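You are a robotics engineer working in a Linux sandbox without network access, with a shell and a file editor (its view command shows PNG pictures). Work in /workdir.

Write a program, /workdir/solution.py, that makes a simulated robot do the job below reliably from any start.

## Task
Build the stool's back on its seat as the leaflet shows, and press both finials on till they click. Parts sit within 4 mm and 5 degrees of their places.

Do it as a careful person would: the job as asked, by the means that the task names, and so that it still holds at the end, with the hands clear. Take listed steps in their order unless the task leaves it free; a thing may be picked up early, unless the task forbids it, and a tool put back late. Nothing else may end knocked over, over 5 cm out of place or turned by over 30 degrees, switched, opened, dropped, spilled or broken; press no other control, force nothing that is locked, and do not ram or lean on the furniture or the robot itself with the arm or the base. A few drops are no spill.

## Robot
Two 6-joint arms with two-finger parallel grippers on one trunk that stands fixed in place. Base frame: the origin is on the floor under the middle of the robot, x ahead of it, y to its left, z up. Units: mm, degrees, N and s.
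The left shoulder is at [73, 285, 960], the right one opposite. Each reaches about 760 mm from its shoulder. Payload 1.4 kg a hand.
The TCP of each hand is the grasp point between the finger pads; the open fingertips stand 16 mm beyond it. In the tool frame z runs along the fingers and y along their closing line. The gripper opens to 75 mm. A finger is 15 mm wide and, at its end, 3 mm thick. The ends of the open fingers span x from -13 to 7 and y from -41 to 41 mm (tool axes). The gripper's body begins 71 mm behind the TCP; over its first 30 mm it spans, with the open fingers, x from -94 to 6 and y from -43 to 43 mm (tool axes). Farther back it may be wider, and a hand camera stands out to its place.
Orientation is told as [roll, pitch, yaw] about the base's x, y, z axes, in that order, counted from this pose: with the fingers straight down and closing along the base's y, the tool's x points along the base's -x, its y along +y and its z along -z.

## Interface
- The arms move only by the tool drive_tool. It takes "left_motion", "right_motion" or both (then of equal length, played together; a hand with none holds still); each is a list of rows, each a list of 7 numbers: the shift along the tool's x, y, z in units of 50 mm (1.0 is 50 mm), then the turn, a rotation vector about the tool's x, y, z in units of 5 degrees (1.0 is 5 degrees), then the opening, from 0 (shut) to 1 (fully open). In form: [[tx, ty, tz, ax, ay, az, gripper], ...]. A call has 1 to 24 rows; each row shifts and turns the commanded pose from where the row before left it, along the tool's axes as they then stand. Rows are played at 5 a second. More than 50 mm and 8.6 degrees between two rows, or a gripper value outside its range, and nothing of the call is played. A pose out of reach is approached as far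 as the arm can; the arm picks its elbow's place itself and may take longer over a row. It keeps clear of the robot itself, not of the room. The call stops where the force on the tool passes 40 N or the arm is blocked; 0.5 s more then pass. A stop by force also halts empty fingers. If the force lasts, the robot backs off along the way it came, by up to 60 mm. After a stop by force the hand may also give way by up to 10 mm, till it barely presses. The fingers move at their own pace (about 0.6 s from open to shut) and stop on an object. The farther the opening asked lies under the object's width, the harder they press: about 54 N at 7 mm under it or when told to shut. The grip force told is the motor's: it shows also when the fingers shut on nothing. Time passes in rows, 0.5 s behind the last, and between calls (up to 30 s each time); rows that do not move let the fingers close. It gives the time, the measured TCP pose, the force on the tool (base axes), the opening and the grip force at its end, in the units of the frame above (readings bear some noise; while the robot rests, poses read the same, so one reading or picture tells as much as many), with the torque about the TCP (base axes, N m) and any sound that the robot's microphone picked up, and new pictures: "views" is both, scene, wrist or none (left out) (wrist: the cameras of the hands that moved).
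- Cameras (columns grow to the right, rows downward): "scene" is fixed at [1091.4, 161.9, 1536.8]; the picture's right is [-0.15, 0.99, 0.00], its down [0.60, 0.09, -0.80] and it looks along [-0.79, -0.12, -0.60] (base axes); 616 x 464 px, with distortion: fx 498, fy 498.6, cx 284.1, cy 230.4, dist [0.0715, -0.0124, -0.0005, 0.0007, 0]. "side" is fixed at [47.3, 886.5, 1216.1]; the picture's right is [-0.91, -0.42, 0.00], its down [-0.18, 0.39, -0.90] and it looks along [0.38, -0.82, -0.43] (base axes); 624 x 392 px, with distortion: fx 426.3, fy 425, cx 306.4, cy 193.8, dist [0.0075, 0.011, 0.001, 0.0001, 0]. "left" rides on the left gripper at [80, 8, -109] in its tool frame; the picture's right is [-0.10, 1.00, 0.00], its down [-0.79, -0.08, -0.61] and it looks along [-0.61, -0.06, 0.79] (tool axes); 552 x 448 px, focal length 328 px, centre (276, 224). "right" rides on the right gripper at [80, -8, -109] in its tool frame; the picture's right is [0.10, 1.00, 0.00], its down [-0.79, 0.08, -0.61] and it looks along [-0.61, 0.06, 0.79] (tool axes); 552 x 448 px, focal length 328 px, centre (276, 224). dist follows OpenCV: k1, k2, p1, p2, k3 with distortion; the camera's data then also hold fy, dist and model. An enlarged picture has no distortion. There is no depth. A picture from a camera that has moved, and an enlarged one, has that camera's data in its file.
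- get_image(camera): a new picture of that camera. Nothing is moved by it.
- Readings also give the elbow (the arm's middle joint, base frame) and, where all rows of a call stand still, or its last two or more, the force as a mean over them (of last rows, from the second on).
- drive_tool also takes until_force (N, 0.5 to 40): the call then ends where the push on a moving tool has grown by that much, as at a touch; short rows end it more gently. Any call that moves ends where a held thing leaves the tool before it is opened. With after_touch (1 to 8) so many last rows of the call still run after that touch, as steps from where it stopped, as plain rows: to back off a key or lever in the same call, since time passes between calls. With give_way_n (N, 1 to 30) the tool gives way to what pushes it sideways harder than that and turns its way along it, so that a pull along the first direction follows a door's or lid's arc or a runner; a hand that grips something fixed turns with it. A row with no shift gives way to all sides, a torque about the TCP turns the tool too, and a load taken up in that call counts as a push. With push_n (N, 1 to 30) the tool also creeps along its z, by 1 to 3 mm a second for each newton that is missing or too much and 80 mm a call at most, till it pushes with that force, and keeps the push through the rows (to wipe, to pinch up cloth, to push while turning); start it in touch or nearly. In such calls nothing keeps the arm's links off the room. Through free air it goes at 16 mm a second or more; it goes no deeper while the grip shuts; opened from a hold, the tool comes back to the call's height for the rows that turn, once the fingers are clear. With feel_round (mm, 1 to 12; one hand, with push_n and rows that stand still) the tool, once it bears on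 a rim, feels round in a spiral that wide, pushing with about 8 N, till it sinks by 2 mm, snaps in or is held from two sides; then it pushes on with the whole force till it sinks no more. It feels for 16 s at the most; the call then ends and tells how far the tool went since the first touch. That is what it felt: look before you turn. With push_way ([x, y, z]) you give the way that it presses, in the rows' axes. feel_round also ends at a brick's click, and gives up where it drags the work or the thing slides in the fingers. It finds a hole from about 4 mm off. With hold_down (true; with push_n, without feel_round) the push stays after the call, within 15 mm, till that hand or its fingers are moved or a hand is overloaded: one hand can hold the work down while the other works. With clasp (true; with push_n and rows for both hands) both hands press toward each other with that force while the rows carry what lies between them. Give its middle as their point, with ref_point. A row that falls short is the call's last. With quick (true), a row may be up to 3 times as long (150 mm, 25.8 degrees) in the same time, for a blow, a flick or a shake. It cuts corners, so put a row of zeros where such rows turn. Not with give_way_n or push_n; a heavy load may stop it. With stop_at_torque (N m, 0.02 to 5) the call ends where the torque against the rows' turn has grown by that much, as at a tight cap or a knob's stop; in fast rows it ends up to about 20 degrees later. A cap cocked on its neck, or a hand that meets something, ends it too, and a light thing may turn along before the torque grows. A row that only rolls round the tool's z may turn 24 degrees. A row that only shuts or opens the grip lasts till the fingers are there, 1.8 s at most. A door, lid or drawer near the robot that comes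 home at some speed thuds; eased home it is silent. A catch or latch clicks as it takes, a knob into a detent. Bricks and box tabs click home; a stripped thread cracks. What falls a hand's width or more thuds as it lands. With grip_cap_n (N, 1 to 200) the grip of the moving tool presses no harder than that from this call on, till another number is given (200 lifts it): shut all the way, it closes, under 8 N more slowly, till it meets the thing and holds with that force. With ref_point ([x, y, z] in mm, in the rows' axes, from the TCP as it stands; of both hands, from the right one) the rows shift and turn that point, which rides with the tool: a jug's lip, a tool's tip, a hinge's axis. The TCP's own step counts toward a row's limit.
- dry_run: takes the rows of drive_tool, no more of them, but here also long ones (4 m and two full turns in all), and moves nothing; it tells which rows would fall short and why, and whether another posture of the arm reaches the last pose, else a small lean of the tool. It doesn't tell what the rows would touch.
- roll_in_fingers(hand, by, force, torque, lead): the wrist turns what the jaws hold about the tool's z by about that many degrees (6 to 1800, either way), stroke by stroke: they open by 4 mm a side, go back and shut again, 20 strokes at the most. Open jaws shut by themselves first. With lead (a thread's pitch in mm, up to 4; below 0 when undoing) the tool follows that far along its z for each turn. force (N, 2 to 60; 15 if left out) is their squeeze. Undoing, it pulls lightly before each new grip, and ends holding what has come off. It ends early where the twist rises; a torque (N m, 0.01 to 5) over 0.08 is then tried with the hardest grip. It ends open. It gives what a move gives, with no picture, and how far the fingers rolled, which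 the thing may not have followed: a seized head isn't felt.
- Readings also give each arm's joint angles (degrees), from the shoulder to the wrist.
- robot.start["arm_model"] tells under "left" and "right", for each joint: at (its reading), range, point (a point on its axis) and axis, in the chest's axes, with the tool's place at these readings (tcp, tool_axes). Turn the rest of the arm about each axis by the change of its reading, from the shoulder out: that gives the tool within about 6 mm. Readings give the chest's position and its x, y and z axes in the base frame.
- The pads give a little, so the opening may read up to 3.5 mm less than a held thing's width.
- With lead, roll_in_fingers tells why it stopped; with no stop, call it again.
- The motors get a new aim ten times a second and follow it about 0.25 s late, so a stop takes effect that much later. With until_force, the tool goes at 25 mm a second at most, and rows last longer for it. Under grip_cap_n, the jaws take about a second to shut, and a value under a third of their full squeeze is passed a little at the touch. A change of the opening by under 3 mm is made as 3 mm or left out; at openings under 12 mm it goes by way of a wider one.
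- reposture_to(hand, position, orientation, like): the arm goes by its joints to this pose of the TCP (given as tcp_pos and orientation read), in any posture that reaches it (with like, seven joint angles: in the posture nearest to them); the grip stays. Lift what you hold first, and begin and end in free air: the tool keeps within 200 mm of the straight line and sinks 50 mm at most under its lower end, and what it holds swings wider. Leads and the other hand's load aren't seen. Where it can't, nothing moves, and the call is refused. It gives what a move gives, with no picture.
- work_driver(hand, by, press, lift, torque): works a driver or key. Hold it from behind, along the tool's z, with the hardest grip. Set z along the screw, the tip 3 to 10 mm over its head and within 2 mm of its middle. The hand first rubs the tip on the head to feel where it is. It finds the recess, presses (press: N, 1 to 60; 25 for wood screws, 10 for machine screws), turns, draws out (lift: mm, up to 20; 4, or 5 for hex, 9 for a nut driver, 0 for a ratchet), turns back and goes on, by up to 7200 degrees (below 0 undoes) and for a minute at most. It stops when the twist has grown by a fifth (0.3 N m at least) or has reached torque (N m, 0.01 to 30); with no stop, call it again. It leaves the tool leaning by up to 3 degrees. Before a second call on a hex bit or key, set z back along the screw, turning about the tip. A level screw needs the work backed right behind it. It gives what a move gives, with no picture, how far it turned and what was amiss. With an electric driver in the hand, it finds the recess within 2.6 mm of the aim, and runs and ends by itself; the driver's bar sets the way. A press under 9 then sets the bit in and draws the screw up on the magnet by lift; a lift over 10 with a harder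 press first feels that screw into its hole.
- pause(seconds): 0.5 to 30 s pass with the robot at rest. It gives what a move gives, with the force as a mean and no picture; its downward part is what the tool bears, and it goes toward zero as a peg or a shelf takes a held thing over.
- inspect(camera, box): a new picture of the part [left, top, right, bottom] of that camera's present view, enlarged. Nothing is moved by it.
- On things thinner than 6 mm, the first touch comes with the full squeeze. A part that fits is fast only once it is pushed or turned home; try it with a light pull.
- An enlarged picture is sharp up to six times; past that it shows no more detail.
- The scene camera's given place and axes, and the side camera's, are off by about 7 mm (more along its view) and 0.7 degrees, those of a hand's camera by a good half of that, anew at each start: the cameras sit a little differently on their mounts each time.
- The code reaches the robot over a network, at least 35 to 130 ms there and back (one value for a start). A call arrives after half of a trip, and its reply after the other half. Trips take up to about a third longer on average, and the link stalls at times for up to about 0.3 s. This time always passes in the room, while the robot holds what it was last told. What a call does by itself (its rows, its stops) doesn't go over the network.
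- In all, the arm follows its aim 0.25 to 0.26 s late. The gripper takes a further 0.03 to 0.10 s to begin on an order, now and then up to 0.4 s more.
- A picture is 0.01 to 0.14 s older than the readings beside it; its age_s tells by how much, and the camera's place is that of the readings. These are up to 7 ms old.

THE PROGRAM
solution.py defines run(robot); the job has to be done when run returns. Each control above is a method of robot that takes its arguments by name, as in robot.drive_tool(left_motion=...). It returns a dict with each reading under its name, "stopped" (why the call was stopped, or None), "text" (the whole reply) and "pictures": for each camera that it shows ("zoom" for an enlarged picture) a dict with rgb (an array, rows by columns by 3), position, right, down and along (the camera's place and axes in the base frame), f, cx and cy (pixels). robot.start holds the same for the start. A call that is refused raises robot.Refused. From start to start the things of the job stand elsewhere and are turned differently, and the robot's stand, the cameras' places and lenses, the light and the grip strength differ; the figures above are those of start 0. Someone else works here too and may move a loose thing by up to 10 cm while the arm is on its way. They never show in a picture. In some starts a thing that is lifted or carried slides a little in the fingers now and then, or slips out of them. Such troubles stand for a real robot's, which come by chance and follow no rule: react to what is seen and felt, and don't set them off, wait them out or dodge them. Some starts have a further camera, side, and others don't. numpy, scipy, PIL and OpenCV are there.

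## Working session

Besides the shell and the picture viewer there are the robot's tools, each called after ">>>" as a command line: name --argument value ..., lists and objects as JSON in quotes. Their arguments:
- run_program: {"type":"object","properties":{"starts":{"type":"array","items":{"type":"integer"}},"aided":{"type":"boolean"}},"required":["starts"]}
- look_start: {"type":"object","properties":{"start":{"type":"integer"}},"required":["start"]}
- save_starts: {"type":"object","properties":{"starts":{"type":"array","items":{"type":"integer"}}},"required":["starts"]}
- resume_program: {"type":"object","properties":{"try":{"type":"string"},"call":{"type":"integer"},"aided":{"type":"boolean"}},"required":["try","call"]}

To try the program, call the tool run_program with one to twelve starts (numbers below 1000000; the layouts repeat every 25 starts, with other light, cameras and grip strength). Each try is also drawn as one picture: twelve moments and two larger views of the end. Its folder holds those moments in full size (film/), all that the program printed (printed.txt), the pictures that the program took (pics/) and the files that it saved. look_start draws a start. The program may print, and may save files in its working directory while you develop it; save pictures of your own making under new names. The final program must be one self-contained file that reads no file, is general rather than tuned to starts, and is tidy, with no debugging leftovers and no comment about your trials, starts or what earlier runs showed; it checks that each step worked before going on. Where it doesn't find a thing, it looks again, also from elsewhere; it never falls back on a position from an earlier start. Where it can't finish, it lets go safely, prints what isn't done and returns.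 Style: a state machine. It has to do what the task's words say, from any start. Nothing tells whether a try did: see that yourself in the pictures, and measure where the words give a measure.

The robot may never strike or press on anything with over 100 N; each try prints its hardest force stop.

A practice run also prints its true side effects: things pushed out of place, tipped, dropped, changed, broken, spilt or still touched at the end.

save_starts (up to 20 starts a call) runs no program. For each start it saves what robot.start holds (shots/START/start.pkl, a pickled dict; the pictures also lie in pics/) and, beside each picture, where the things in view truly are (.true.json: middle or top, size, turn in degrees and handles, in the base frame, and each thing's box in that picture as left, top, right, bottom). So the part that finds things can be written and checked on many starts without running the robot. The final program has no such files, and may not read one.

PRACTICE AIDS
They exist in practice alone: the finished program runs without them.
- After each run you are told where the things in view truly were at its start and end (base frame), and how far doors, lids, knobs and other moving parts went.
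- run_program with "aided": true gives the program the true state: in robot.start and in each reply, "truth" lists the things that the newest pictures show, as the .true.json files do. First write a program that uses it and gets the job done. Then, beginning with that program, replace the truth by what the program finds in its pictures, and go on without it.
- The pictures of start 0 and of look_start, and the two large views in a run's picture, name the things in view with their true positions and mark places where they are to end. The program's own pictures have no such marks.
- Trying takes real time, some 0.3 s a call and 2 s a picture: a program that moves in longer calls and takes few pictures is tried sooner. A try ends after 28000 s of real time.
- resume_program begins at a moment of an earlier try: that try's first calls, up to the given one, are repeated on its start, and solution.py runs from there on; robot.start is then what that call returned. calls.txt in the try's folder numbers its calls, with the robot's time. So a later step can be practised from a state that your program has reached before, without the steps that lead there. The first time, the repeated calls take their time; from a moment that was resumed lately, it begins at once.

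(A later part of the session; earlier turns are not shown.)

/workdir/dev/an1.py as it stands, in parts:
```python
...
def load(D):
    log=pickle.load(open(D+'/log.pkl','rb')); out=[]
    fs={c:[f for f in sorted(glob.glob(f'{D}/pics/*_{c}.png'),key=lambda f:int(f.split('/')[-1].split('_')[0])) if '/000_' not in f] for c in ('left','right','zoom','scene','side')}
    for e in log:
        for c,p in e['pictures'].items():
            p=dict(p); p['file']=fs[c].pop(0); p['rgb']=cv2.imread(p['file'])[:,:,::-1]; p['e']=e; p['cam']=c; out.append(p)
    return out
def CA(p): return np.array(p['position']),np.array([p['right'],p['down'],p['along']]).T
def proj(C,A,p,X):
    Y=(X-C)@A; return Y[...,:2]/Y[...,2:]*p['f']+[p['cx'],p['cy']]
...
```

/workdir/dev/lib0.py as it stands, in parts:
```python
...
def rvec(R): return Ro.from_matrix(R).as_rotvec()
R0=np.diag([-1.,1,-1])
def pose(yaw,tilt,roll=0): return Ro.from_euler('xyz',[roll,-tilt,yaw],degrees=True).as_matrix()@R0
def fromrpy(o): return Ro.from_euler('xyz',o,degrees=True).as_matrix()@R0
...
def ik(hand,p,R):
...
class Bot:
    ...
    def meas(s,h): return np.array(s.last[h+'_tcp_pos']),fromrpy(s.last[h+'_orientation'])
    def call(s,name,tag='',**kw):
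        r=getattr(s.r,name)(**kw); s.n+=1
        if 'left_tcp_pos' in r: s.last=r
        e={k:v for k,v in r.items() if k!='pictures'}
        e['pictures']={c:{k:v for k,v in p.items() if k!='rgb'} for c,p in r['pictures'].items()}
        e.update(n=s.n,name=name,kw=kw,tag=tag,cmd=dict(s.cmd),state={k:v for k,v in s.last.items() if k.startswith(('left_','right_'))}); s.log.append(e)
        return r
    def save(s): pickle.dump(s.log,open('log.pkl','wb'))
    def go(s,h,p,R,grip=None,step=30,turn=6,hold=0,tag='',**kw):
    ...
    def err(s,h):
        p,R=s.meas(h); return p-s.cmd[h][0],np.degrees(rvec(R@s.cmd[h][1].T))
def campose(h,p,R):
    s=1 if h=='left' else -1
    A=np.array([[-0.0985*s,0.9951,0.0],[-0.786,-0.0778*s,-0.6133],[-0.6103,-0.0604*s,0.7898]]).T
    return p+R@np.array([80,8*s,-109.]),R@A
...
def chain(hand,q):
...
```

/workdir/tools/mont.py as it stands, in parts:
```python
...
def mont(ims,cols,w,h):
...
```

View /workdir/tmp/a.png

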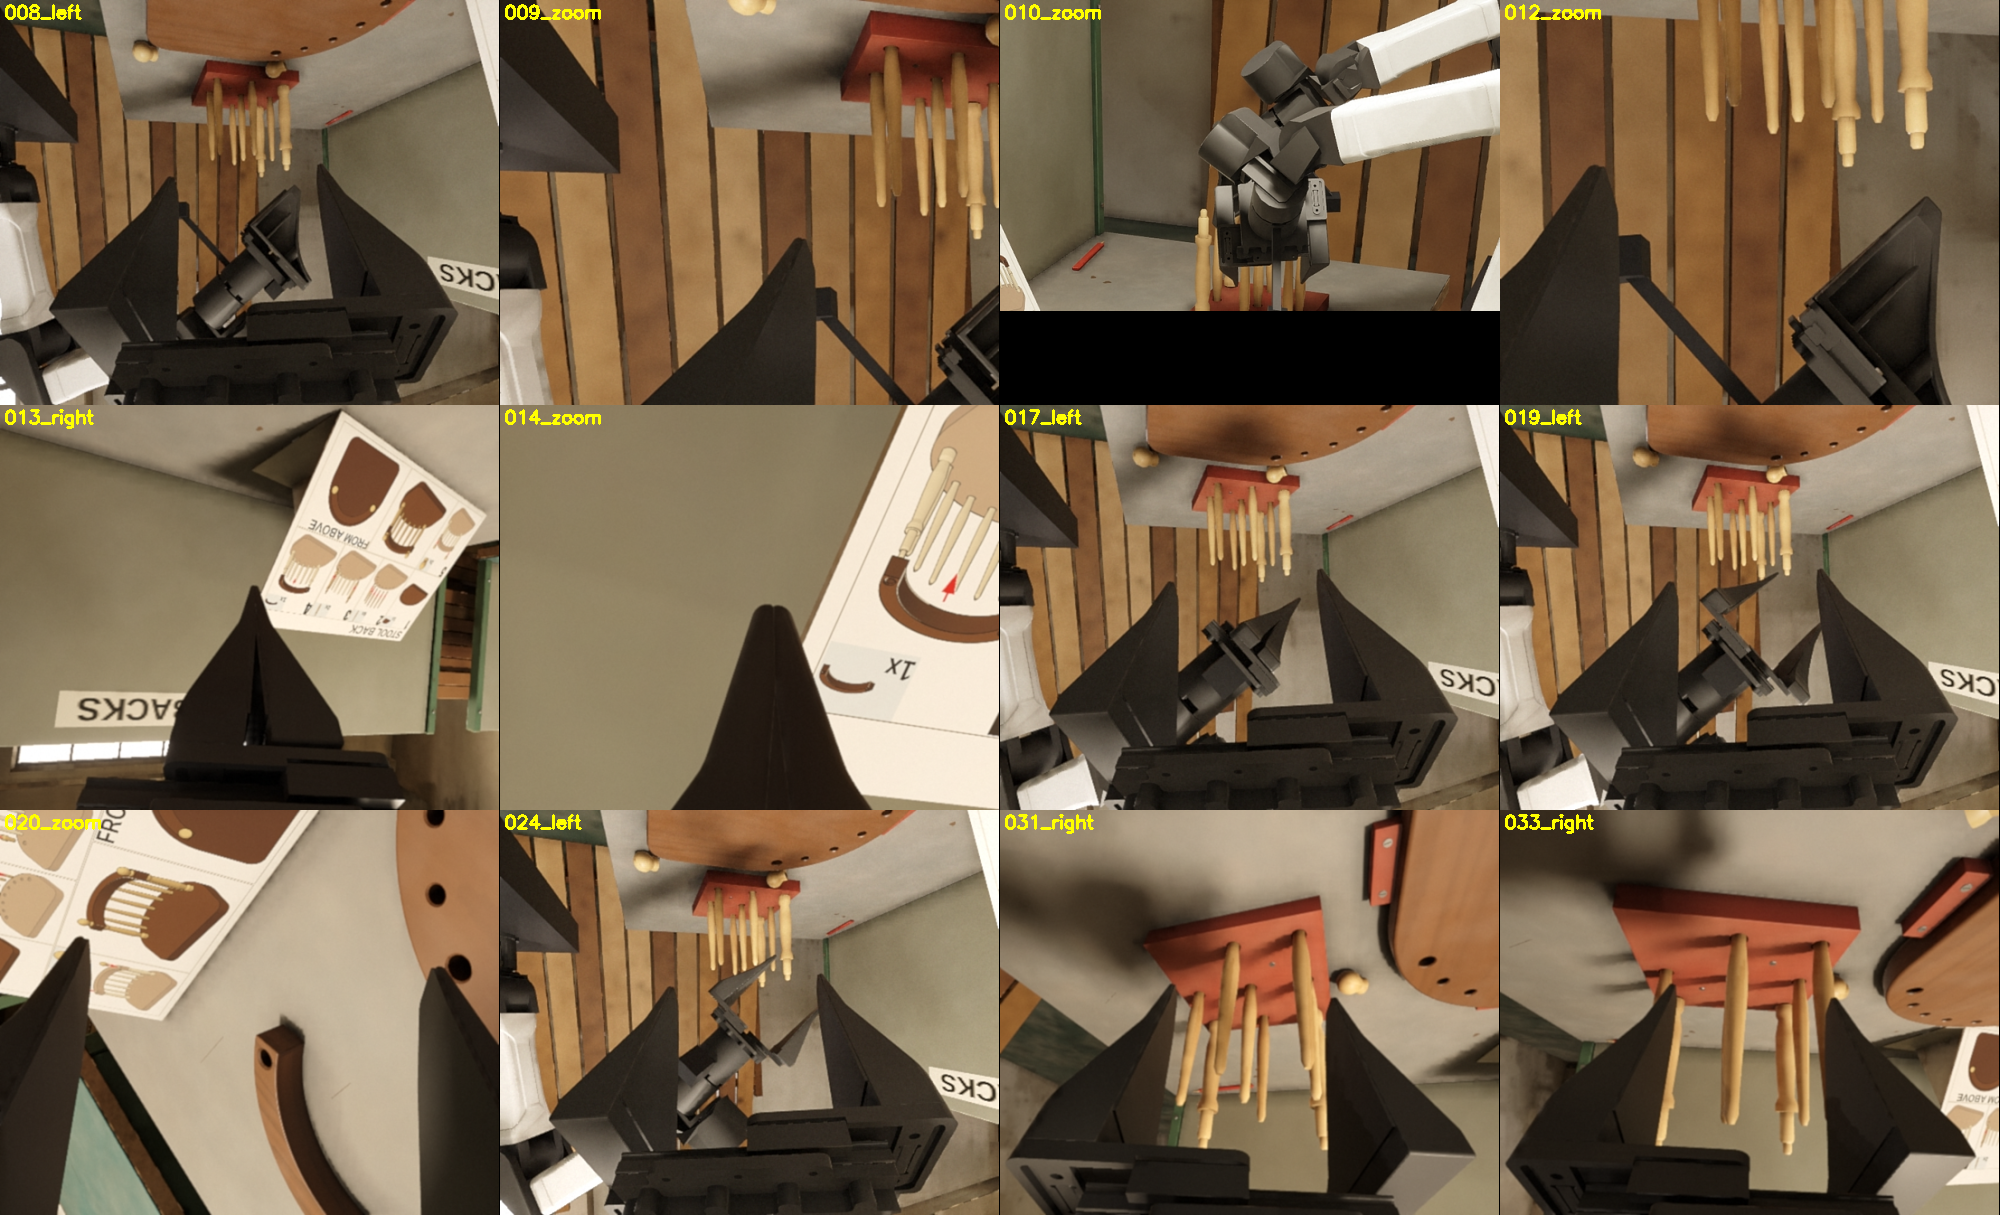

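```bash
cd /workdir; cat > dev/e4.py <<'E'
def run(robot):
    b=Bot(robot); h='right'
    Qm=lambda: ik(h,*b.meas(h))
    b.go('left',[300,330,1000],pose(0,20))
    b.go(h,[260,-400,1020],pose(0,25)); b.go(h,[330,-100,1020],pose(30,25))
    for P,R in [([560,80,900],pose(35,58)),([400,-60,900],pose(35,10))]:
        b.go(h,P,R,hold=3); q0=ik(h,np.array(P,float),R); print('q0',q0)
        d=0
        for st in [0.3]*8+[-0.3]*16+[0.3]*8:
            d+=st; b.go(h,*chain(h,q0+d)[:2],hold=1); print('%.1f'%d,Qm()-q0, b.last[h+'_force'])
        for off in(2,-2):
            b.go(h,*chain(h,q0+off)[:2],hold=1); b.go(h,*chain(h,q0)[:2],hold=1); print('before',Qm()-q0)
            rows=[];p0,Ra=b.cmd[h]
            for a in [1.2,-1.1,1,-.9,.8,-.7,.6,-.5,.4,-.3,.2,0]:
                p,Rb=chain(h,q0+a*np.array([.6,1.2,1.1,1,1,.8]))[:2]; rows.append([float(x) for x in np.r_[Ra.T@(p-p0)/50,np.degrees(rvec(Ra.T@Rb))/5,1]]); rows.append([0]*6+[1]); p0,Ra=p,Rb
            b.call('drive_tool',right_motion=rows); print('after',Qm()-q0, b.last[h+'_force'])
    for P,R in [([540,20,800],pose(33,45)),([420,-20,805],pose(35,5))]:
        b.go(h,np.array(P)+[0,0,40],R,grip=0);b.go(h,P,R,hold=2)
        for k in range(12):
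            r=b.go(h,np.array(P)-[0,0,5*(k+1)],R,hold=2); print('z',b.cmd[h][0][2],b.last[h+'_tcp_pos'],b.err(h)[1],b.last[h+'_mean force'],Qm()-ik(h,*b.cmd[h]))
            if b.last[h+'_mean force'][2]>25: break
        b.go(h,np.array(P)+[0,0,40],R)
    P=np.array([560,50,850.]);R=pose(35,70); b.go(h,P+[0,0,30],R); b.go(h,P,R,hold=2)
    for k in range(12):
        r=b.go(h,P-[0,0,5*(k+1)],R,hold=2); print('camz',campose(h,*b.meas(h))[0],b.last[h+'_tcp_pos'],b.err(h)[1],b.last[h+'_mean force'])
        if b.last[h+'_mean force'][2]>12: break
    b.call('inspect',camera='side',box=[280,170,400,250])
    b.go(h,P+[0,0,40],R)
    b.save()
E
cat dev/lib0.py dev/e4.py > solution.py
```

```text
(no output)
```

>>> run_program --starts '[1]' --aided true

```text
start 1: the program crashed; ended at 45 s after 39 calls; force stops 0; side effects: none; picture: runs/008_start1/film.png
truly, at the start (base frame, mm): back post middle [575.0, -390.0, 842.0], turned -90.0 degrees; spindle middle [505.0, -250.0, 827.0], turned -90.0 degrees; spindle middle [435.0, -320.0, 827.0], turned -90.0 degrees; spindle middle [505.0, -320.0, 827.0], turned -90.0 degrees; spindle middle [505.0, -390.0, 827.0], turned -90.0 degrees; spindle middle [575.0, -320.0, 827.0], turned -90.0 degrees; spindle middle [435.0, -250.0, 827.0], turned -90.0 degrees; back post middle [575.0, -250.0, 842.0], turned -90.0 degrees; back rail middle [453.0, 358.0, 756.0], turned 3.0 degrees; ball finial middle [535.0, -198.0, 754.0], turned 47.0 degrees; ball finial middle [303.0, -199.0, 754.0], turned -33.0 degrees; stool seat middle [458.0, 0.0, 754.0], turned -90.0 degrees
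truly, at the end (base frame, mm): back post middle [575.0, -390.0, 842.0], turned -90.0 degrees; spindle middle [505.0, -250.0, 827.0], turned -90.0 degrees; spindle middle [435.0, -320.0, 827.0], turned -90.0 degrees; spindle middle [505.0, -320.0, 827.0], turned -90.0 degrees; spindle middle [505.0, -390.0, 827.0], turned -90.0 degrees; spindle middle [575.0, -320.0, 827.0], turned -90.0 degrees; spindle middle [435.0, -250.0, 827.0], turned -90.0 degrees; back post middle [575.0, -250.0, 842.0], turned -90.0 degrees; back rail middle [453.0, 358.0, 756.0], turned 3.0 degrees; ball finial middle [535.0, -198.0, 754.0], turned 47.0 degrees; ball finial middle [303.0, -199.0, 754.0], turned -33.0 degrees; stool seat middle [458.0, 0.0, 754.0], turned -90.0 degrees; leaflet middle [781.0, 252.0, 873.0], turned -102.0 degrees
4  0.68  0.6   0.53] [-2.2, -3.7, 1.5]
1.2 [ 0.78 -0.2   1.2   0.72  0.59  0.56] [-2.2, -2.4, 1.8]
1.5 [ 1.2  -0.06  1.3   0.59  0.98  0.96] [-0.2, 0.0, 2.6]
1.8 [1.52 0.25 1.78 0.52 1.33 1.13] [-1.5, -1.2, 1.8]
2.1 [1.86 0.47 1.99 0.71 1.58 1.37] [-0.8, -0.1, 2.2]
2.4 [2.26 0.78 2.38 0.94 2.03 1.79] [-0.5, -0.8, 1.3]
2.1 [2.15 0.75 2.38 1.05 1.91 1.79] [-1.6, -1.4, 1.6]
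1.8 [1.99 0.76 2.39 1.04 1.96 1.75] [-2.6, -3.0, 0.5]
1.5 [1.85 0.71 2.38 1.09 1.83 1.73] [-4.9, -3.2, 0.9]
1.2 [1.58 0.73 2.34 1.   1.79 1.62] [-2.9, -1.6, -0.4]
0.9 [1.09 0.71 2.03 1.11 1.19 1.38] [-1.7, -0.3, 0.2]
0.6 [0.89 0.67 1.73 1.15 1.08 0.83] [-3.5, -2.3, -2.4]
0.3 [0.67 0.66 1.5  1.07 0.84 0.57] [-2.2, -1.6, -1.5]
-0.0 [0.29 0.61 1.19 0.91 0.22 0.45] [-2.1, -1.0, -1.1]
-0.3 [0.08 0.61 0.65 0.94 0.14 0.02] [-2.5, -1.5, -2.1]
-0.6 [-0.29  0.53  0.74 -0.08 -0.17 -0.11] [0.3, 1.2, -1.9]
-0.9 [-0.62  0.56  0.31 -0.19 -0.43 -0.68] [-0.3, -0.2, -1.8]
-1.2 [-0.83  0.51 -0.01 -0.42 -0.61 -0.76] [0.7, 0.6, -1.9]
-1.5 [-1.29  0.33 -0.1  -0.95 -1.28 -1.06] [0.2, 1.3, -2.4]
-1.8 [-1.54  0.17 -0.85 -1.05 -1.48 -1.6 ] [0.7, 0.2, -2.9]
-2.1 [-1.9  -0.24 -0.85 -1.34 -1.91 -1.73] [-0.3, 1.6, -2.4]
-2.4 [-1.92 -0.64 -1.21 -1.4  -1.88 -1.93] [0.5, 1.2, -3.0]
-2.1 [-2.03 -0.53 -1.43 -1.38 -1.94 -2.12] [1.5, 1.9, -2.2]
-1.8 [-1.88 -0.58 -1.31 -1.45 -1.9  -2.1 ] [1.1, 1.4, -1.9]
-1.5 [-1.76 -0.53 -1.31 -1.5  -1.8  -1.99] [2.9, 1.2, -1.2]
-1.2 [-1.67 -0.51 -1.31 -1.52 -1.64 -1.9 ] [4.3, 2.6, 0.2]
-0.9 [-1.23 -0.52 -1.32 -1.39 -1.45 -1.3 ] [4.5, 1.8, 0.7]
-0.6 [-0.96 -0.48 -1.24 -1.3  -1.17 -0.98] [2.3, 0.7, 0.9]
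-0.3 [-0.48 -0.47 -1.15 -1.29 -0.53 -0.79] [3.6, 1.7, 1.0]
0.0 [-0.22 -0.42 -0.76 -0.44 -0.35 -0.53] [0.5, -0.4, -0.1]
before [0.21 0.44 1.17 1.11 0.67 0.35]
Traceback (most recent call last):
  File "solution.py", line 86, in run
    b.call('drive_tool',right_motion=rows); print('after',Qm()-q0, b.last[h+'_force'])
    ~~~~~~^^^^^^^^^^^^^^^^^^^^^^^^^^^^^^^^
  File "solution.py", line 33, in call
    r=getattr(s.r,name)(**kw); s.n+=1
Refused: row 3 steps farther than a row can; nothing moved
```

```bash
cd /workdir; D=$(ls -d runs/*start1 | tail -1); head -n -22 $D/printed.txt
```

```text
q0 [37.75 45.56 76.72 -0.26 92.33  1.46]
0.3 [ 0.15 -1.14  1.35  0.51  0.6   0.49] [-2.3, -2.7, 0.5]
0.6 [ 0.4  -0.76  1.28  0.6   0.54  0.48] [-3.0, -2.2, 0.9]
0.9 [ 0.58 -0.6   1.24  0.68  0.6   0.53] [-2.2, -3.7, 1.5]
1.2 [ 0.78 -0.2   1.2   0.72  0.59  0.56] [-2.2, -2.4, 1.8]
1.5 [ 1.2  -0.06  1.3   0.59  0.98  0.96] [-0.2, 0.0, 2.6]
1.8 [1.52 0.25 1.78 0.52 1.33 1.13] [-1.5, -1.2, 1.8]
2.1 [1.86 0.47 1.99 0.71 1.58 1.37] [-0.8, -0.1, 2.2]
2.4 [2.26 0.78 2.38 0.94 2.03 1.79] [-0.5, -0.8, 1.3]
2.1 [2.15 0.75 2.38 1.05 1.91 1.79] [-1.6, -1.4, 1.6]
1.8 [1.99 0.76 2.39 1.04 1.96 1.75] [-2.6, -3.0, 0.5]
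1.5 [1.85 0.71 2.38 1.09 1.83 1.73] [-4.9, -3.2, 0.9]
1.2 [1.58 0.73 2.34 1.   1.79 1.62] [-2.9, -1.6, -0.4]
0.9 [1.09 0.71 2.03 1.11 1.19 1.38] [-1.7, -0.3, 0.2]
0.6 [0.89 0.67 1.73 1.15 1.08 0.83] [-3.5, -2.3, -2.4]
0.3 [0.67 0.66 1.5  1.07 0.84 0.57] [-2.2, -1.6, -1.5]
-0.0 [0.29 0.61 1.19 0.91 0.22 0.45] [-2.1, -1.0, -1.1]
-0.3 [0.08 0.61 0.65 0.94 0.14 0.02] [-2.5, -1.5, -2.1]
-0.6 [-0.29  0.53  0.74 -0.08 -0.17 -0.11] [0.3, 1.2, -1.9]
-0.9 [-0.62  0.56  0.31 -0.19 -0.43 -0.68] [-0.3, -0.2, -1.8]
-1.2 [-0.83  0.51 -0.01 -0.42 -0.61 -0.76] [0.7, 0.6, -1.9]
-1.5 [-1.29  0.33 -0.1  -0.95 -1.28 -1.06] [0.2, 1.3, -2.4]
-1.8 [-1.54  0.17 -0.85 -1.05 -1.48 -1.6 ] [0.7, 0.2, -2.9]
-2.1 [-1.9  -0.24 -0.85 -1.34 -1.91 -1.73] [-0.3, 1.6, -2.4]
-2.4 [-1.92 -0.64 -1.21 -1.4  -1.88 -1.93] [0.5, 1.2, -3.0]
-2.1 [-2.03 -0.53 -1.43 -1.38 -1.94 -2.12] [1.5, 1.9, -2.2]
-1.8 [-1.88 -0.58 -1.31 -1.45 -1.9  -2.1 ] [1.1, 1.4, -1.9]
-1.5 [-1.76 -0.53 -1.31 -1.5  -1.8  -1.99] [2.9, 1.2, -1.2]
```

```bash
cd /workdir; cat >> dev/lib0.py <<'E'
def jrows(b,h,qs,**kw):
    rows=[];p0,Ra=b.cmd[h]
    for q in qs:
        p,Rb=chain(h,q)[:2]; rows.append([float(x) for x in np.r_[Ra.T@(p-p0)/50,np.degrees(rvec(Ra.T@Rb))/5,b.grip[h]]]); p0,Ra=p,Rb
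    b.cmd[h]=(p0,Ra)
    return b.call('drive_tool',**{h+'_motion':rows},**kw)
E
cat > dev/e5.py <<'E'
def run(robot):
    b=Bot(robot); h='right'; rng=np.random.default_rng(0)
    Qm=lambda: ik(h,*b.meas(h))
    b.go('left',[300,330,1000],pose(0,20))
    b.go(h,[260,-400,1020],pose(0,25)); b.go(h,[330,-100,1020],pose(30,25))
    P=np.array([590,90,900.]);R=pose(36,60); b.go(h,P,R,hold=3); tip=R.T@[0,0,-90]; T=pose(36,0)@R0
    def te(q): 
        p,Rm=b.meas(h); p2,R2=chain(h,q)[:2]; return T.T@(p+Rm@tip-p2-R2@tip)
    W=np.array([.35,1.7,1.0,1.0,.4,.45]); bias=np.zeros(6)
    print('dither')
    for k in range(8):
        q=ik(h,P+rng.uniform(-6,6,3),R)
        for it in range(2):
            am=np.linspace(1.25,0.55,7) if k%2 else np.linspace(1.0,0.5,7)
            qs=[]
            for i,a in enumerate(am): 
                qs+=[q+bias+a*W*(-1)**i*np.array([1,1,-1,1,1,1])]*2+[q+bias]
            jrows(b,h,qs); e=Qm()-q; print(k,e,te(q)); bias-=0.5*e
    print('bias',bias)
    print('ff')
    for k in range(8):
        q=ik(h,P+rng.uniform(-6,6,3),R)
        for it in range(3):
            e=q-Qm(); s=np.sign(e)*(abs(e)>0.12); c0=ik(h,*b.cmd[h]); c=q+bias+s*W*0.85
            jrows(b,h,[(c0+c)/2,c,c,c,q+bias]); e=Qm()-q; print(k,s,e,te(q))
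    print('ramp')
    for k in range(6):
        Pk=P+rng.uniform(-6,6,3); q=ik(h,Pk,R); up=ik(h,Pk+[0,0,25],R)-q
        if k==0: print('up',up); up0=up; lag=bias-np.sign(up+[.01,0,0,0,0,0])*W*.8
        up=np.sign(up+[.01,0,0,0,0,0])*np.maximum(abs(up),0.7)
        for it in range(2):
            hi=q+bias+up+np.sign(up)*W; c0=ik(h,*b.cmd[h])
            jrows(b,h,[(c0+hi)/2,hi,hi,hi]+[q+lag+up*a for a in np.linspace(1,0,7)]+[q+lag]*2); e=Qm()-q; print(k,e,te(q)); lag-=0.6*e
    for P,R in [([540,20,800],pose(33,45)),([420,-20,805],pose(35,5))]:
        b.go(h,np.array(P)+[0,0,40],R,grip=0);b.go(h,P,R,hold=2)
        for k in range(10):
            r=b.go(h,np.array(P)-[0,0,10*(k+1)],R,hold=2); print('z',b.cmd[h][0][2],b.last[h+'_tcp_pos'],b.err(h)[1],b.last[h+'_mean force'],Qm()-ik(h,*b.cmd[h]))
            if b.last[h+'_mean force'][2]>25: break
        b.go(h,np.array(P)+[0,0,40],R)
    P=np.array([560,50,850.]);R=pose(35,70); b.go(h,P+[0,0,30],R); b.go(h,P,R,hold=2)
    for k in range(8):
        r=b.go(h,P-[0,0,8*(k+1)],R,hold=2); print('camz',campose(h,*b.meas(h))[0],b.last[h+'_tcp_pos'],b.err(h)[1],b.last[h+'_mean force'])
        if b.last[h+'_mean force'][2]>12: break
    b.call('inspect',camera='side',box=[280,170,400,250])
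    b.go(h,P+[0,0,40],R)
    b.save()
E
cat dev/lib0.py dev/e5.py > solution.py
```

```text
(no output)
```

>>> run_program --starts '[1]' --aided true

```text
start 1: the program ran to its end; ended at 210 s after 92 calls; force stops 0; side effects: none; picture: runs/009_start1/film.png
truly, at the start (base frame, mm): back post middle [575.0, -390.0, 842.0], turned -90.0 degrees; spindle middle [505.0, -250.0, 827.0], turned -90.0 degrees; spindle middle [435.0, -320.0, 827.0], turned -90.0 degrees; spindle middle [505.0, -320.0, 827.0], turned -90.0 degrees; spindle middle [505.0, -390.0, 827.0], turned -90.0 degrees; spindle middle [575.0, -320.0, 827.0], turned -90.0 degrees; spindle middle [435.0, -250.0, 827.0], turned -90.0 degrees; back post middle [575.0, -250.0, 842.0], turned -90.0 degrees; back rail middle [453.0, 358.0, 756.0], turned 3.0 degrees; ball finial middle [535.0, -198.0, 754.0], turned 47.0 degrees; ball finial middle [303.0, -199.0, 754.0], turned -33.0 degrees; stool seat middle [458.0, 0.0, 754.0], turned -90.0 degrees
truly, at the end (base frame, mm): back post middle [575.0, -390.0, 842.0], turned -90.0 degrees; spindle middle [505.0, -250.0, 827.0], turned -90.0 degrees; spindle middle [435.0, -320.0, 827.0], turned -90.0 degrees; spindle middle [505.0, -320.0, 827.0], turned -90.0 degrees; spindle middle [505.0, -390.0, 827.0], turned -90.0 degrees; spindle middle [575.0, -320.0, 827.0], turned -90.0 degrees; spindle middle [435.0, -250.0, 827.0], turned -90.0 degrees; back post middle [575.0, -250.0, 842.0], turned -90.0 degrees; back rail middle [453.0, 358.0, 756.0], turned 3.0 degrees; ball finial middle [535.0, -198.0, 754.0], turned 47.0 degrees; ball finial middle [303.0, -199.0, 754.0], turned -33.0 degrees; stool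 seat middle [457.0, 0.0, 754.0], turned -90.0 degrees; leaflet middle [781.0, 252.0, 873.0], turned -102.0 degrees
.16]
z 770.0 [544.2, 28.3, 791.5] [ 0.99 -1.38  0.67] [-1.02, -0.07, 4.11] [ 0.39 -1.79 -1.15  1.24 -0.23 -0.16]
z 760.0 [550.2, 32.4, 790.9] [ 2.14 -3.14  0.67] [-2.58, -1.18, 6.55] [ 0.4  -2.35 -1.12 -0.33 -0.21 -0.17]
z 750.0 [557.3, 36.6, 790.7] [ 3.46 -5.15  0.57] [-3.82, -1.68, 5.9] [ 0.37 -2.81 -1.11 -2.28 -0.14 -0.15]
z 740.0 [563.2, 40.7, 790.0] [ 4.61 -6.79  0.65] [-4.16, -2.75, 7.36] [ 0.35 -3.25 -1.23 -3.72 -0.24 -0.18]
z 730.0 [568.9, 44.6, 789.7] [ 5.64 -8.38  0.55] [-4.22, -2.36, 8.43] [ 0.38 -3.74 -1.38 -4.98 -0.12 -0.12]
z 720.0 [574.6, 48.3, 788.9] [ 6.68 -9.97  0.55] [-3.84, -2.72, 8.92] [ 0.37 -4.14 -1.52 -6.34 -0.12 -0.15]
z 710.0 [577.6, 50.3, 788.4] [  7.   -10.48   0.46] [-5.63, -3.5, 12.25] [ 0.39 -5.02 -1.85 -5.73 -0.01 -0.09]
z 700.0 [578.7, 50.7, 787.4] [  6.94 -10.52   0.38] [-7.53, -4.31, 17.02] [ 0.39 -6.25 -1.81 -4.53  0.09 -0.09]
z 795.0 [424.7, -18.7, 807.9] [ 0.58 -1.18  0.18] [0.48, -0.05, 1.73] [-0.12 -1.26 -0.77  0.74  0.23 -0.32]
z 785.0 [424.7, -18.4, 797.0] [ 0.58 -1.18  0.18] [0.25, -0.06, 2.26] [-0.09 -1.23 -0.62  0.56  0.23 -0.29]
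z 775.0 [424.8, -18.0, 786.9] [ 0.58 -1.18  0.18] [0.12, -0.03, 2.31] [-0.06 -1.21 -0.64  0.56  0.23 -0.26]
z 765.0 [425.8, -17.0, 784.8] [ 0.84 -1.37  0.19] [0.02, -0.66, 5.55] [-0.07 -1.97 -1.11  1.48  0.14 -0.27]
z 755.0 [426.1, -16.9, 784.0] [ 0.76 -1.42  0.18] [0.65, -0.13, 9.02] [-0.05 -2.83 -1.67  2.91  0.25 -0.25]
z 745.0 [426.0, -17.0, 783.3] [ 0.76 -1.42  0.18] [1.55, 0.78, 13.16] [-0.05 -3.87 -1.91  4.19  0.25 -0.25]
z 735.0 [426.1, -16.8, 782.7] [ 0.76 -1.42  0.18] [0.26, -0.09, 15.86] [-0.04 -4.89 -2.21  5.51  0.25 -0.24]
z 725.0 [425.9, -16.5, 781.8] [ 0.7  -1.34  0.18] [-2.14, -1.99, 19.6] [ 0.   -5.87 -2.51  6.89  0.25 -0.2 ]
z 715.0 [425.9, -16.7, 780.9] [ 0.7  -1.34  0.18] [-5.94, -4.74, 22.95] [-0.01 -7.06 -2.42  7.98  0.25 -0.22]
z 705.0 [426.1, -16.7, 780.1] [ 0.53 -1.1   0.18] [-5.89, -4.37, 26.9] [-0.03 -7.89 -3.    9.7   0.23 -0.24]
camz [458.32 -26.81 814.16] [560.4, 53.3, 853.0] [ 0.42 -0.2  -0.34] [-1.34, -0.62, 2.58]
camz [458.52 -26.61 805.56] [560.6, 53.5, 844.4] [ 0.42 -0.2  -0.34] [-0.46, -0.21, 2.16]
camz [458.48 -26.57 797.24] [560.5, 53.5, 836.3] [ 0.48 -0.28 -0.34] [-0.57, -0.21, 2.64]
camz [457.78 -27.35 788.55] [560.0, 52.9, 826.7] [ 0.23  0.03 -0.34] [-1.49, -0.2, 2.77]
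camz [457.68 -27.25 787.75] [559.9, 53.0, 825.9] [ 0.23  0.03 -0.34] [-3.88, -2.54, 6.92]
camz [457.38 -27.25 787.15] [559.6, 53.0, 825.3] [ 0.23  0.03 -0.34] [-7.32, -4.28, 12.25]
```

```bash
cd /workdir; D=$(ls -d runs/*start1 | tail -1); head -n 60 $D/printed.txt
```

```text
dither
0 [0.09 0.18 0.05 0.18 0.27 0.04] [-1.51  0.07 -2.89]
0 [-0.02  0.14  0.12  0.04 -0.03  0.04] [-1.23 -0.04 -2.59]
1 [-0.11 -0.2   0.63 -0.33 -0.11 -0.  ] [-1.48 -0.89 -1.45]
1 [-0.04  0.21 -0.12  0.01 -0.04 -0.02] [ 0.07 -0.36 -1.45]
2 [ 0.17 -0.37  0.17  0.    0.27  0.04] [0.02 1.1  2.88]
2 [ 0.08 -0.26  0.02  0.03  0.07  0.04] [0.39 0.75 2.58]
3 [-0.07  0.31  0.14  0.04 -0.19  0.07] [-1.83  0.02 -4.73]
3 [-0.02  0.35 -0.33  0.18 -0.03  0.04] [ 0.06 -0.05 -2.03]
4 [-0.09  0.07 -0.69  0.32  0.    0.  ] [ 2.16 -1.1   3.35]
4 [ 0.05  0.09 -0.2   0.21  0.07 -0.08] [-0.05  0.13 -0.16]
5 [-0.    0.14 -0.03 -0.01 -0.09 -0.05] [-0.16  0.18 -1.3 ]
5 [-0.01  0.05 -0.17  0.22 -0.11 -0.  ] [-0.16  0.26  0.  ]
6 [0.08 0.18 0.15 0.07 0.14 0.15] [-1.64  0.73 -3.34]
6 [-0.02  0.13  0.21 -0.24 -0.22 -0.01] [-0.48  0.55 -2.24]
7 [ 0.11 -0.13  0.22 -0.39  0.25 -0.15] [0.8  0.05 1.04]
7 [-0.08 -0.1   0.14 -0.14 -0.07 -0.04] [ 0.11 -0.76  0.53]
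bias [-0.05 -0.4  -0.16 -0.09 -0.09 -0.03]
ff
0 [-1.  1. -1.  1. -1. -1.] [ 0.08 -0.55  0.   -0.36  0.17  0.03] [2.86 0.35 7.24]
0 [-0.  1. -0.  1. -1. -0.] [ 0.02 -0.05 -0.22  0.57  0.11  0.01] [-1.16 -0.2   0.33]
0 [-0.  0.  1. -1. -0. -0.] [ 0.   -0.07 -0.15  0.12  0.19  0.05] [ 0.45 -0.55  1.53]
1 [ 0.  1. -1.  1. -1. -0.] [ 0.05 -0.31 -0.32  0.03  0.14  0.02] [2.35 0.1  5.8 ]
1 [-0.  1.  1. -0. -1. -0.] [ 0.06 -0.28  0.46  0.02  0.06 -0.02] [-1.81  0.36 -0.4 ]
1 [-0.  1. -1. -0. -0.  0.] [ 0.06 -0.26  0.34  0.12  0.06 -0.02] [-1.67  0.38 -0.  ]
2 [-1. -1.  1. -1. -1. -0.] [0.08 0.32 0.04 0.14 0.25 0.09] [-1.7   0.13 -4.32]
2 [-0. -1. -0. -1. -1. -0.] [-0.    0.29  0.07  0.14 -0.1   0.  ] [-1.78  0.35 -4.22]
2 [ 0. -1. -0. -1.  0. -0.] [ 0.04  0.24  0.17 -0.01 -0.06  0.02] [-1.55  0.79 -3.92]
3 [ 0. -0. -1.  1.  1.  0.] [-0.03 -0.   -0.32  0.02 -0.13 -0.02] [1.64 0.09 2.38]
3 [ 0.  0.  1. -0.  1.  0.] [ 0.01 -0.04 -0.23 -0.03  0.01  0.01] [1.48 0.13 2.28]
3 [-0.  0.  1.  0. -0. -0.] [-0.04 -0.01 -0.19  0.   -0.04 -0.02] [ 1.05 -0.42  1.58]
4 [ 1. -1. -1.  1.  1.  1.] [-0.11  0.34 -0.22  0.08  0.01 -0.1 ] [-0.02 -1.57 -2.41]
4 [ 0. -1.  1. -0. -0.  0.] [-0.05  0.3   0.12  0.08 -0.02 -0.12] [-1.76 -0.78 -4.5 ]
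4 [ 0. -1. -1. -0.  0.  0.] [-0.02  0.29 -0.36  0.17  0.01 -0.11] [ 0.46 -0.45 -1.11]
5 [-1. -1.  1. -1. -1. -0.] [ 0.11  0.49 -0.5   0.62  0.2   0.01] [-1.22  0.47 -3.66]
5 [-0. -1.  1. -1. -1. -0.] [ 0.07  0.29 -0.12  0.03  0.17 -0.02] [-0.25  0.09 -2.46]
5 [-0. -1.  0. -0. -1.  0.] [ 0.02  0.3  -0.17  0.07  0.13 -0.04] [-0.18 -0.33 -2.26]
6 [-1. -1. -1.  1. -1. -1.] [-0.07  0.2  -0.46  0.16  0.3   0.11] [ 1.28 -1.71  0.7 ]
6 [ 0. -1.  1. -1. -1. -0.] [ 0.09  0.16 -0.11 -0.05  0.44  0.19] [ 0.38 -0.18 -0.8 ]
6 [-0. -1.  0.  0. -1. -1.] [ 0.07  0.1   0.   -0.2   0.34  0.14] [ 0.6 -0.1 -0.5]
7 [-1.  1. -1.  1. -1. -1.] [ 0.05 -0.23  0.39 -0.76  0.27 -0.07] [ 1.76 -0.57  2.13]
7 [-0.  1. -1.  1. -1.  0.] [ 0.05 -0.26 -0.27  0.03  0.15 -0.02] [ 1.98 -0.07  4.83]
7 [-0.  1.  1. -0. -1.  0.] [ 0.06 -0.27  0.37 -0.    0.27 -0.02] [-1.3  -0.3   0.22]
ramp
up [ 0.   -1.47 -3.13  4.6   0.    0.  ]
0 [ 0.03 -0.51  0.02 -0.12 -0.15 -0.44] [1.66 0.03 5.86]
0 [-0.04  0.1  -0.3   0.5  -0.11 -0.12] [-0.79 -0.33 -0.44]
1 [-0.17 -0.25  0.04 -0.19 -0.04 -0.14] [ 1.31 -2.16  3.1 ]
1 [ 0.    0.02 -0.07 -0.25 -0.11  0.05] [1.42 0.56 1.1 ]
2 [ 0.07 -0.14 -0.05  0.49  0.55  0.44] [-1.49 -0.33  0.3 ]
2 [-0.06 -0.07  0.25 -0.29  0.05  0.32] [ 0.02 -0.25 -0.2 ]
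3 [ 0.16 -0.03 -0.04 -0.02  0.02  0.13] [0.42 1.98 0.78]
3 [ 0.24  0.08 -0.14 -0.04  0.09  0.17] [0.73 2.75 0.28]
4 [-0.03  0.17 -0.24  0.27 -0.14  0.04] [-0.29  0.29 -0.99]
4 [-0.04  0.09 -0.18  0.19 -0.05  0.03] [-0.07 -0.21 -0.29]
5 [ 0.02 -0.09  0.24 -0.05 -0.08  0.01] [-0.85  0.6  -0.66]
5 [-0.03 -0.01  0.19 -0.18 -0.04  0.04] [-0.22 -0.11 -0.76]
z 790.0 [541.1, 26.9, 804.7] [ 0.44 -0.67  0.7 ] [0.18, 0.47, 2.11] [ 0.47 -1.13 -1.19  1.52 -0.15 -0.17]
z 780.0 [541.0, 27.0, 795.2] [ 0.44 -0.67  0.7 ] [0.12, 0.2, 2.49] [ 0.49 -1.27 -1.07  1.54 -0.14 -0.16]
z 770.0 [544.2, 28.3, 791.5] [ 0.99 -1.38  0.67] [-1.02, -0.07, 4.11] [ 0.39 -1.79 -1.15  1.24 -0.23 -0.16]
```

```bash
cd /workdir; cat > dev/an4.py <<'E'
import sys
sys.path.insert(0,'dev')
from an1 import *
def tip(red,u):
    x0,y0=int(u[0])-28,int(u[1])-34
    g=cv2.resize(red[y0:y0+64,x0:x0+56].astype(np.float32),None,fx=4,fy=4,interpolation=cv2.INTER_CUBIC)
    t,_=cv2.threshold(g.clip(0,255).astype(np.uint8),0,255,cv2.THRESH_OTSU)
    lab,n=ni.label(g<t); k=np.bincount(lab[-1],minlength=n+1)[1:].argmax()+1; m=lab==k
    top=np.nonzero(m.any(1))[0][0]; cols=np.nonzero(m[top+4:top+16])[1]
    w=m[min(top+40,255)].sum()/4
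    return np.array([x0+(cols.mean()+.5)/4-.5,y0+top/4-.5]),w
out=[]
for h in ['left','right']:
  for s in range(25):
    d=pickle.load(open(f'shots/{s}/start.pkl','rb')); p=d['pictures'][h]
    C,A=campose(h,np.zeros(3),np.eye(3)); R=fromrpy(d[h+'_orientation']); A=R.T@CA(p)[1]; Cg=R.T@(p['position']-d[h+'_tcp_pos'])
    us=[tip(p['rgb'][:,:,0],proj(C,A,p,np.array([2,y,16.]))) for y in(-39,39)]
    if not all(7<w<13 for u,w in us): print(h,s,'bad',[w for u,w in us]); continue
    rays=[A@np.r_[(u-[p['cx'],p['cy']])/p['f'],1] for u,w in us]
    M=np.c_[rays[1],-rays[0]]; t=np.linalg.lstsq(M,[0,78,0],rcond=None)[0]; mid=(rays[1]*t[0]+rays[0]*t[1])/2
    print(h,s,C+mid,Cg-C,M@t-[0,78,0],[w for u,w in us]); out.append(np.r_[C+mid,Cg-C,M@t-[0,78,0]])
out=np.array(out); print(out.mean(0),out.std(0)); print(np.corrcoef(out.T)[:3,3:6])
E
python3 dev/an4.py | tail -32
```

```text
left 22 bad [np.float64(56.0), np.float64(14.75)]
left 23 bad [np.float64(15.25), np.float64(16.0)]
left 24 bad [np.float64(56.0), np.float64(14.75)]
right 0 bad [np.float64(42.25), np.float64(12.0)]
right 1 bad [np.float64(14.25), np.float64(16.25)]
right 2 bad [np.float64(56.0), np.float64(16.0)]
right 3 bad [np.float64(10.5), np.float64(16.25)]
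right 4 bad [np.float64(50.75), np.float64(15.75)]
right 5 bad [np.float64(56.0), np.float64(18.5)]
right 6 bad [np.float64(56.0), np.float64(16.0)]
right 7 bad [np.float64(56.0), np.float64(15.5)]
right 8 bad [np.float64(14.25), np.float64(15.75)]
right 9 bad [np.float64(10.5), np.float64(15.25)]
right 10 bad [np.float64(16.25), np.float64(6.5)]
right 11 bad [np.float64(49.25), np.float64(15.5)]
right 12 bad [np.float64(30.0), np.float64(8.5)]
right 13 bad [np.float64(9.5), np.float64(13.0)]
right 14 bad [np.float64(42.5), np.float64(15.75)]
right 15 bad [np.float64(5.5), np.float64(19.25)]
right 16 bad [np.float64(19.0), np.float64(56.0)]
right 17 bad [np.float64(11.25), np.float64(17.75)]
right 18 bad [np.float64(37.75), np.float64(16.25)]
right 19 bad [np.float64(14.5), np.float64(15.5)]
right 20 bad [np.float64(56.0), np.float64(15.5)]
right 21 bad [np.float64(14.25), np.float64(16.0)]
right 22 [ 6.4  -3.64 24.71] [0.89 1.2  0.13] [13.03 -2.97  7.27] [np.float64(11.25), np.float64(10.5)]
right 23 bad [np.float64(28.25), np.float64(15.75)]
right 24 bad [np.float64(14.75), np.float64(16.25)]
[ 6.4  -3.64 24.71  0.89  1.2   0.13 13.03 -2.97  7.27] [0. 0. 0. 0. 0. 0. 0. 0. 0.]
[[nan nan nan]
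 [nan nan nan]
 [nan nan nan]]
numpy/lib/_function_base_impl.py:3057: RuntimeWarning: Degrees of freedom <= 0 for slice
  c = cov(x, y, rowvar, dtype=dtype)
numpy/lib/_function_base_impl.py:2914: RuntimeWarning: divide by zero encountered in divide
  c *= np.true_divide(1, fact)
numpy/lib/_function_base_impl.py:2914: RuntimeWarning: invalid value encountered in multiply
  c *= np.true_divide(1, fact)
```

```bash
cd /workdir; sed -i 's/7<w<13/13.5<w<17/; s/print(h,s,.bad.,\[w for u,w in us\]); continue/continue/; s/,\[w for u,w in us\]); out/); out/' dev/an4.py; python3 dev/an4.py | tail -32
```

```text
left 20 [ 3.08 -0.42 24.39] [-1.14 -0.1   1.53] [-0.95 -0.02 -0.55]
left 23 [5.38 2.93 7.88] [-0.19 -0.11 -0.17] [ 0.19 -0.    0.12]
right 1 [2.36 1.77 9.2 ] [ 0.02  0.99 -0.09] [-0.08 -0.   -0.05]
right 8 [ 2.45  3.22 18.42] [ 0.33 -0.82  0.05] [ 0.1  -0.    0.06]
right 19 [ 2.08 -1.04 16.54] [ 0.07  0.84 -0.12] [-0.06 -0.   -0.04]
right 21 [ 8.56  3.01 12.24] [-0.76 -0.19  0.18] [ 0.52 -0.    0.3 ]
right 24 [ 7.62  3.04 17.79] [-0.04  1.43  0.13] [-0.21 -0.   -0.12]
[ 4.51  1.79 15.21 -0.24  0.29  0.22 -0.07 -0.   -0.04] [2.5  1.66 5.37 0.48 0.74 0.55 0.42 0.01 0.25]
[[-0.31  0.1  -0.09]
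 [ 0.29 -0.22 -0.43]
 [-0.33 -0.12  0.76]]
```

```bash
cd /workdir; sed -i 's/13.5<w<17/12.5<w<18.5/' dev/an4.py; python3 - <<'E'
s=open('/workdir/dev/an4.py').read()
s=s.replace("t,_=cv2.threshold(g.clip(0,255).astype(np.uint8),0,255,cv2.THRESH_OTSU)","t=(np.median(g[:40])+np.percentile(g[150:],12))/2")
open('/workdir/dev/an4.py','w').write(s)
E
python3 dev/an4.py | tail -42
```

```text
left 0 [11.51 -2.49 18.1 ] [ 0.17  0.12 -0.36] [-0.47 -0.   -0.25]
left 18 [ 2.03 -1.46 18.5 ] [ 0.25 -0.41 -0.22] [ 0.13 -0.    0.08]
left 23 [5.23 2.94 7.15] [-0.19 -0.11 -0.17] [-0.17 -0.   -0.11]
right 1 [2.37 1.76 9.19] [ 0.02  0.99 -0.09] [-0.08 -0.   -0.05]
right 2 [ 7.2   5.8  25.28] [-0.62 -0.12  0.05] [-12.5   -2.64  -6.51]
right 19 [ 2.12 -0.99 16.18] [ 0.07  0.84 -0.12] [-0.33 -0.   -0.21]
right 20 [ 1.73  4.51 35.23] [0.82 0.03 0.22] [-13.86  -3.27  -7.24]
right 21 [ 8.52  3.   12.21] [-0.76 -0.19  0.18] [ 0.61 -0.01  0.36]
right 24 [ 7.57  3.02 17.76] [-0.04  1.43  0.13] [-0.12 -0.   -0.07]
[ 5.36  1.79 17.73 -0.03  0.29 -0.04 -2.98 -0.66 -1.56] [3.33 2.67 8.04 0.44 0.6  0.19 5.47 1.24 2.85]
[[-0.5  -0.08 -0.12]
 [-0.3  -0.04  0.8 ]
 [ 0.5  -0.19  0.42]]
```

```bash
cd /workdir; python3 - <<'E'
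s=open('/workdir/dev/an4.py').read()
s=s.replace("p['rgb'][:,:,0]","p['rgb'][:,:,0]-0.7*p['rgb'][:,:,2]").replace("if not all(12.5<w<18.5 for u,w in us): continue","if not all(12.5<w<18.5 for u,w in us): bad.append((h,s,[w for u,w in us])); continue").replace("out=[]","out=[];bad=[]")
s=s.replace("    print(h,s,C+mid","    if abs(M@t-[0,78,0]).max()>2: continue\n    print(h,s,C+mid")
s=s.replace("    return np.array([x0","    ims.append((np.dstack([g*2,g*2,g*2+80*m]).clip(0,255).astype(np.uint8),w))\n    return np.array([x0").replace("def tip","ims=[]\ndef tip")
s+="\nsys.path.insert(0,'tools')\nfrom mont import mont\ncv2.imwrite('tmp/a.png',mont(ims[:70],14,112,128))"
open('/workdir/dev/an4.py','w').write(s)
E
python3 dev/an4.py | tail -42
```

```text
left 0 [11.59 -2.46 18.06] [ 0.17  0.12 -0.36] [-0.76 -0.01 -0.41]
left 1 [ 0.54 -2.73 21.89] [ 0.16 -0.2   0.27] [ 0.12 -0.    0.07]
left 3 [ 6.    3.97 14.5 ] [-0.03 -0.5  -0.44] [-0.22 -0.   -0.13]
left 4 [ 6.11 -6.56 24.91] [-0.66 -0.19  0.3 ] [-0.01 -0.   -0.01]
left 10 [11.89  0.34  7.84] [-0.34 -0.12 -0.7 ] [-0.51 -0.   -0.3 ]
left 11 [ 2.63 -2.26  9.97] [ 0.02  0.03 -0.4 ] [-0.74 -0.01 -0.48]
left 12 [ 3.46  1.28 12.95] [ 0.26 -0.12 -0.24] [ 0.33 -0.    0.21]
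left 13 [ 6.34 -1.99 16.32] [ 0.17  0.31 -0.35] [ 0.51 -0.    0.3 ]
left 14 [11.82  2.22 14.49] [-0.12 -0.12 -0.66] [ 0.14 -0.    0.08]
left 16 [12.71  2.14 10.07] [ 0.09 -0.31 -0.17] [ 0.08 -0.    0.05]
left 18 [ 2.1  -1.47 18.39] [ 0.25 -0.41 -0.22] [ 0.12 -0.    0.08]
left 19 [ 4.65 -7.05 10.85] [ 0.12 -0.16 -0.41] [-0.3  -0.   -0.19]
left 20 [ 2.76 -0.52 23.45] [-1.14 -0.1   1.53] [ 0.15 -0.    0.08]
left 21 [ 2.75 -2.62 15.71] [ 0.36 -0.19 -0.42] [-0.44 -0.   -0.27]
left 22 [ 6.18 -0.97 16.67] [ 0.13 -0.67 -0.13] [ 0.51 -0.    0.3 ]
left 23 [5.14 2.98 7.1 ] [-0.19 -0.11 -0.17] [-0.16 -0.   -0.11]
right 1 [2.42 1.75 9.12] [ 0.02  0.99 -0.09] [-0.08 -0.   -0.05]
right 21 [ 8.48  2.97 12.06] [-0.76 -0.19  0.18] [ 0.61 -0.01  0.36]
right 24 [ 7.64  3.03 17.74] [-0.04  1.43  0.13] [-0.21 -0.   -0.12]
[ 6.06 -0.42 14.85 -0.08 -0.03 -0.12 -0.04 -0.   -0.03] [3.65 3.07 5.02 0.38 0.48 0.48 0.39 0.   0.23]
[[-0.12 -0.01 -0.35]
 [-0.1   0.2  -0.05]
 [-0.24 -0.07  0.59]]
```

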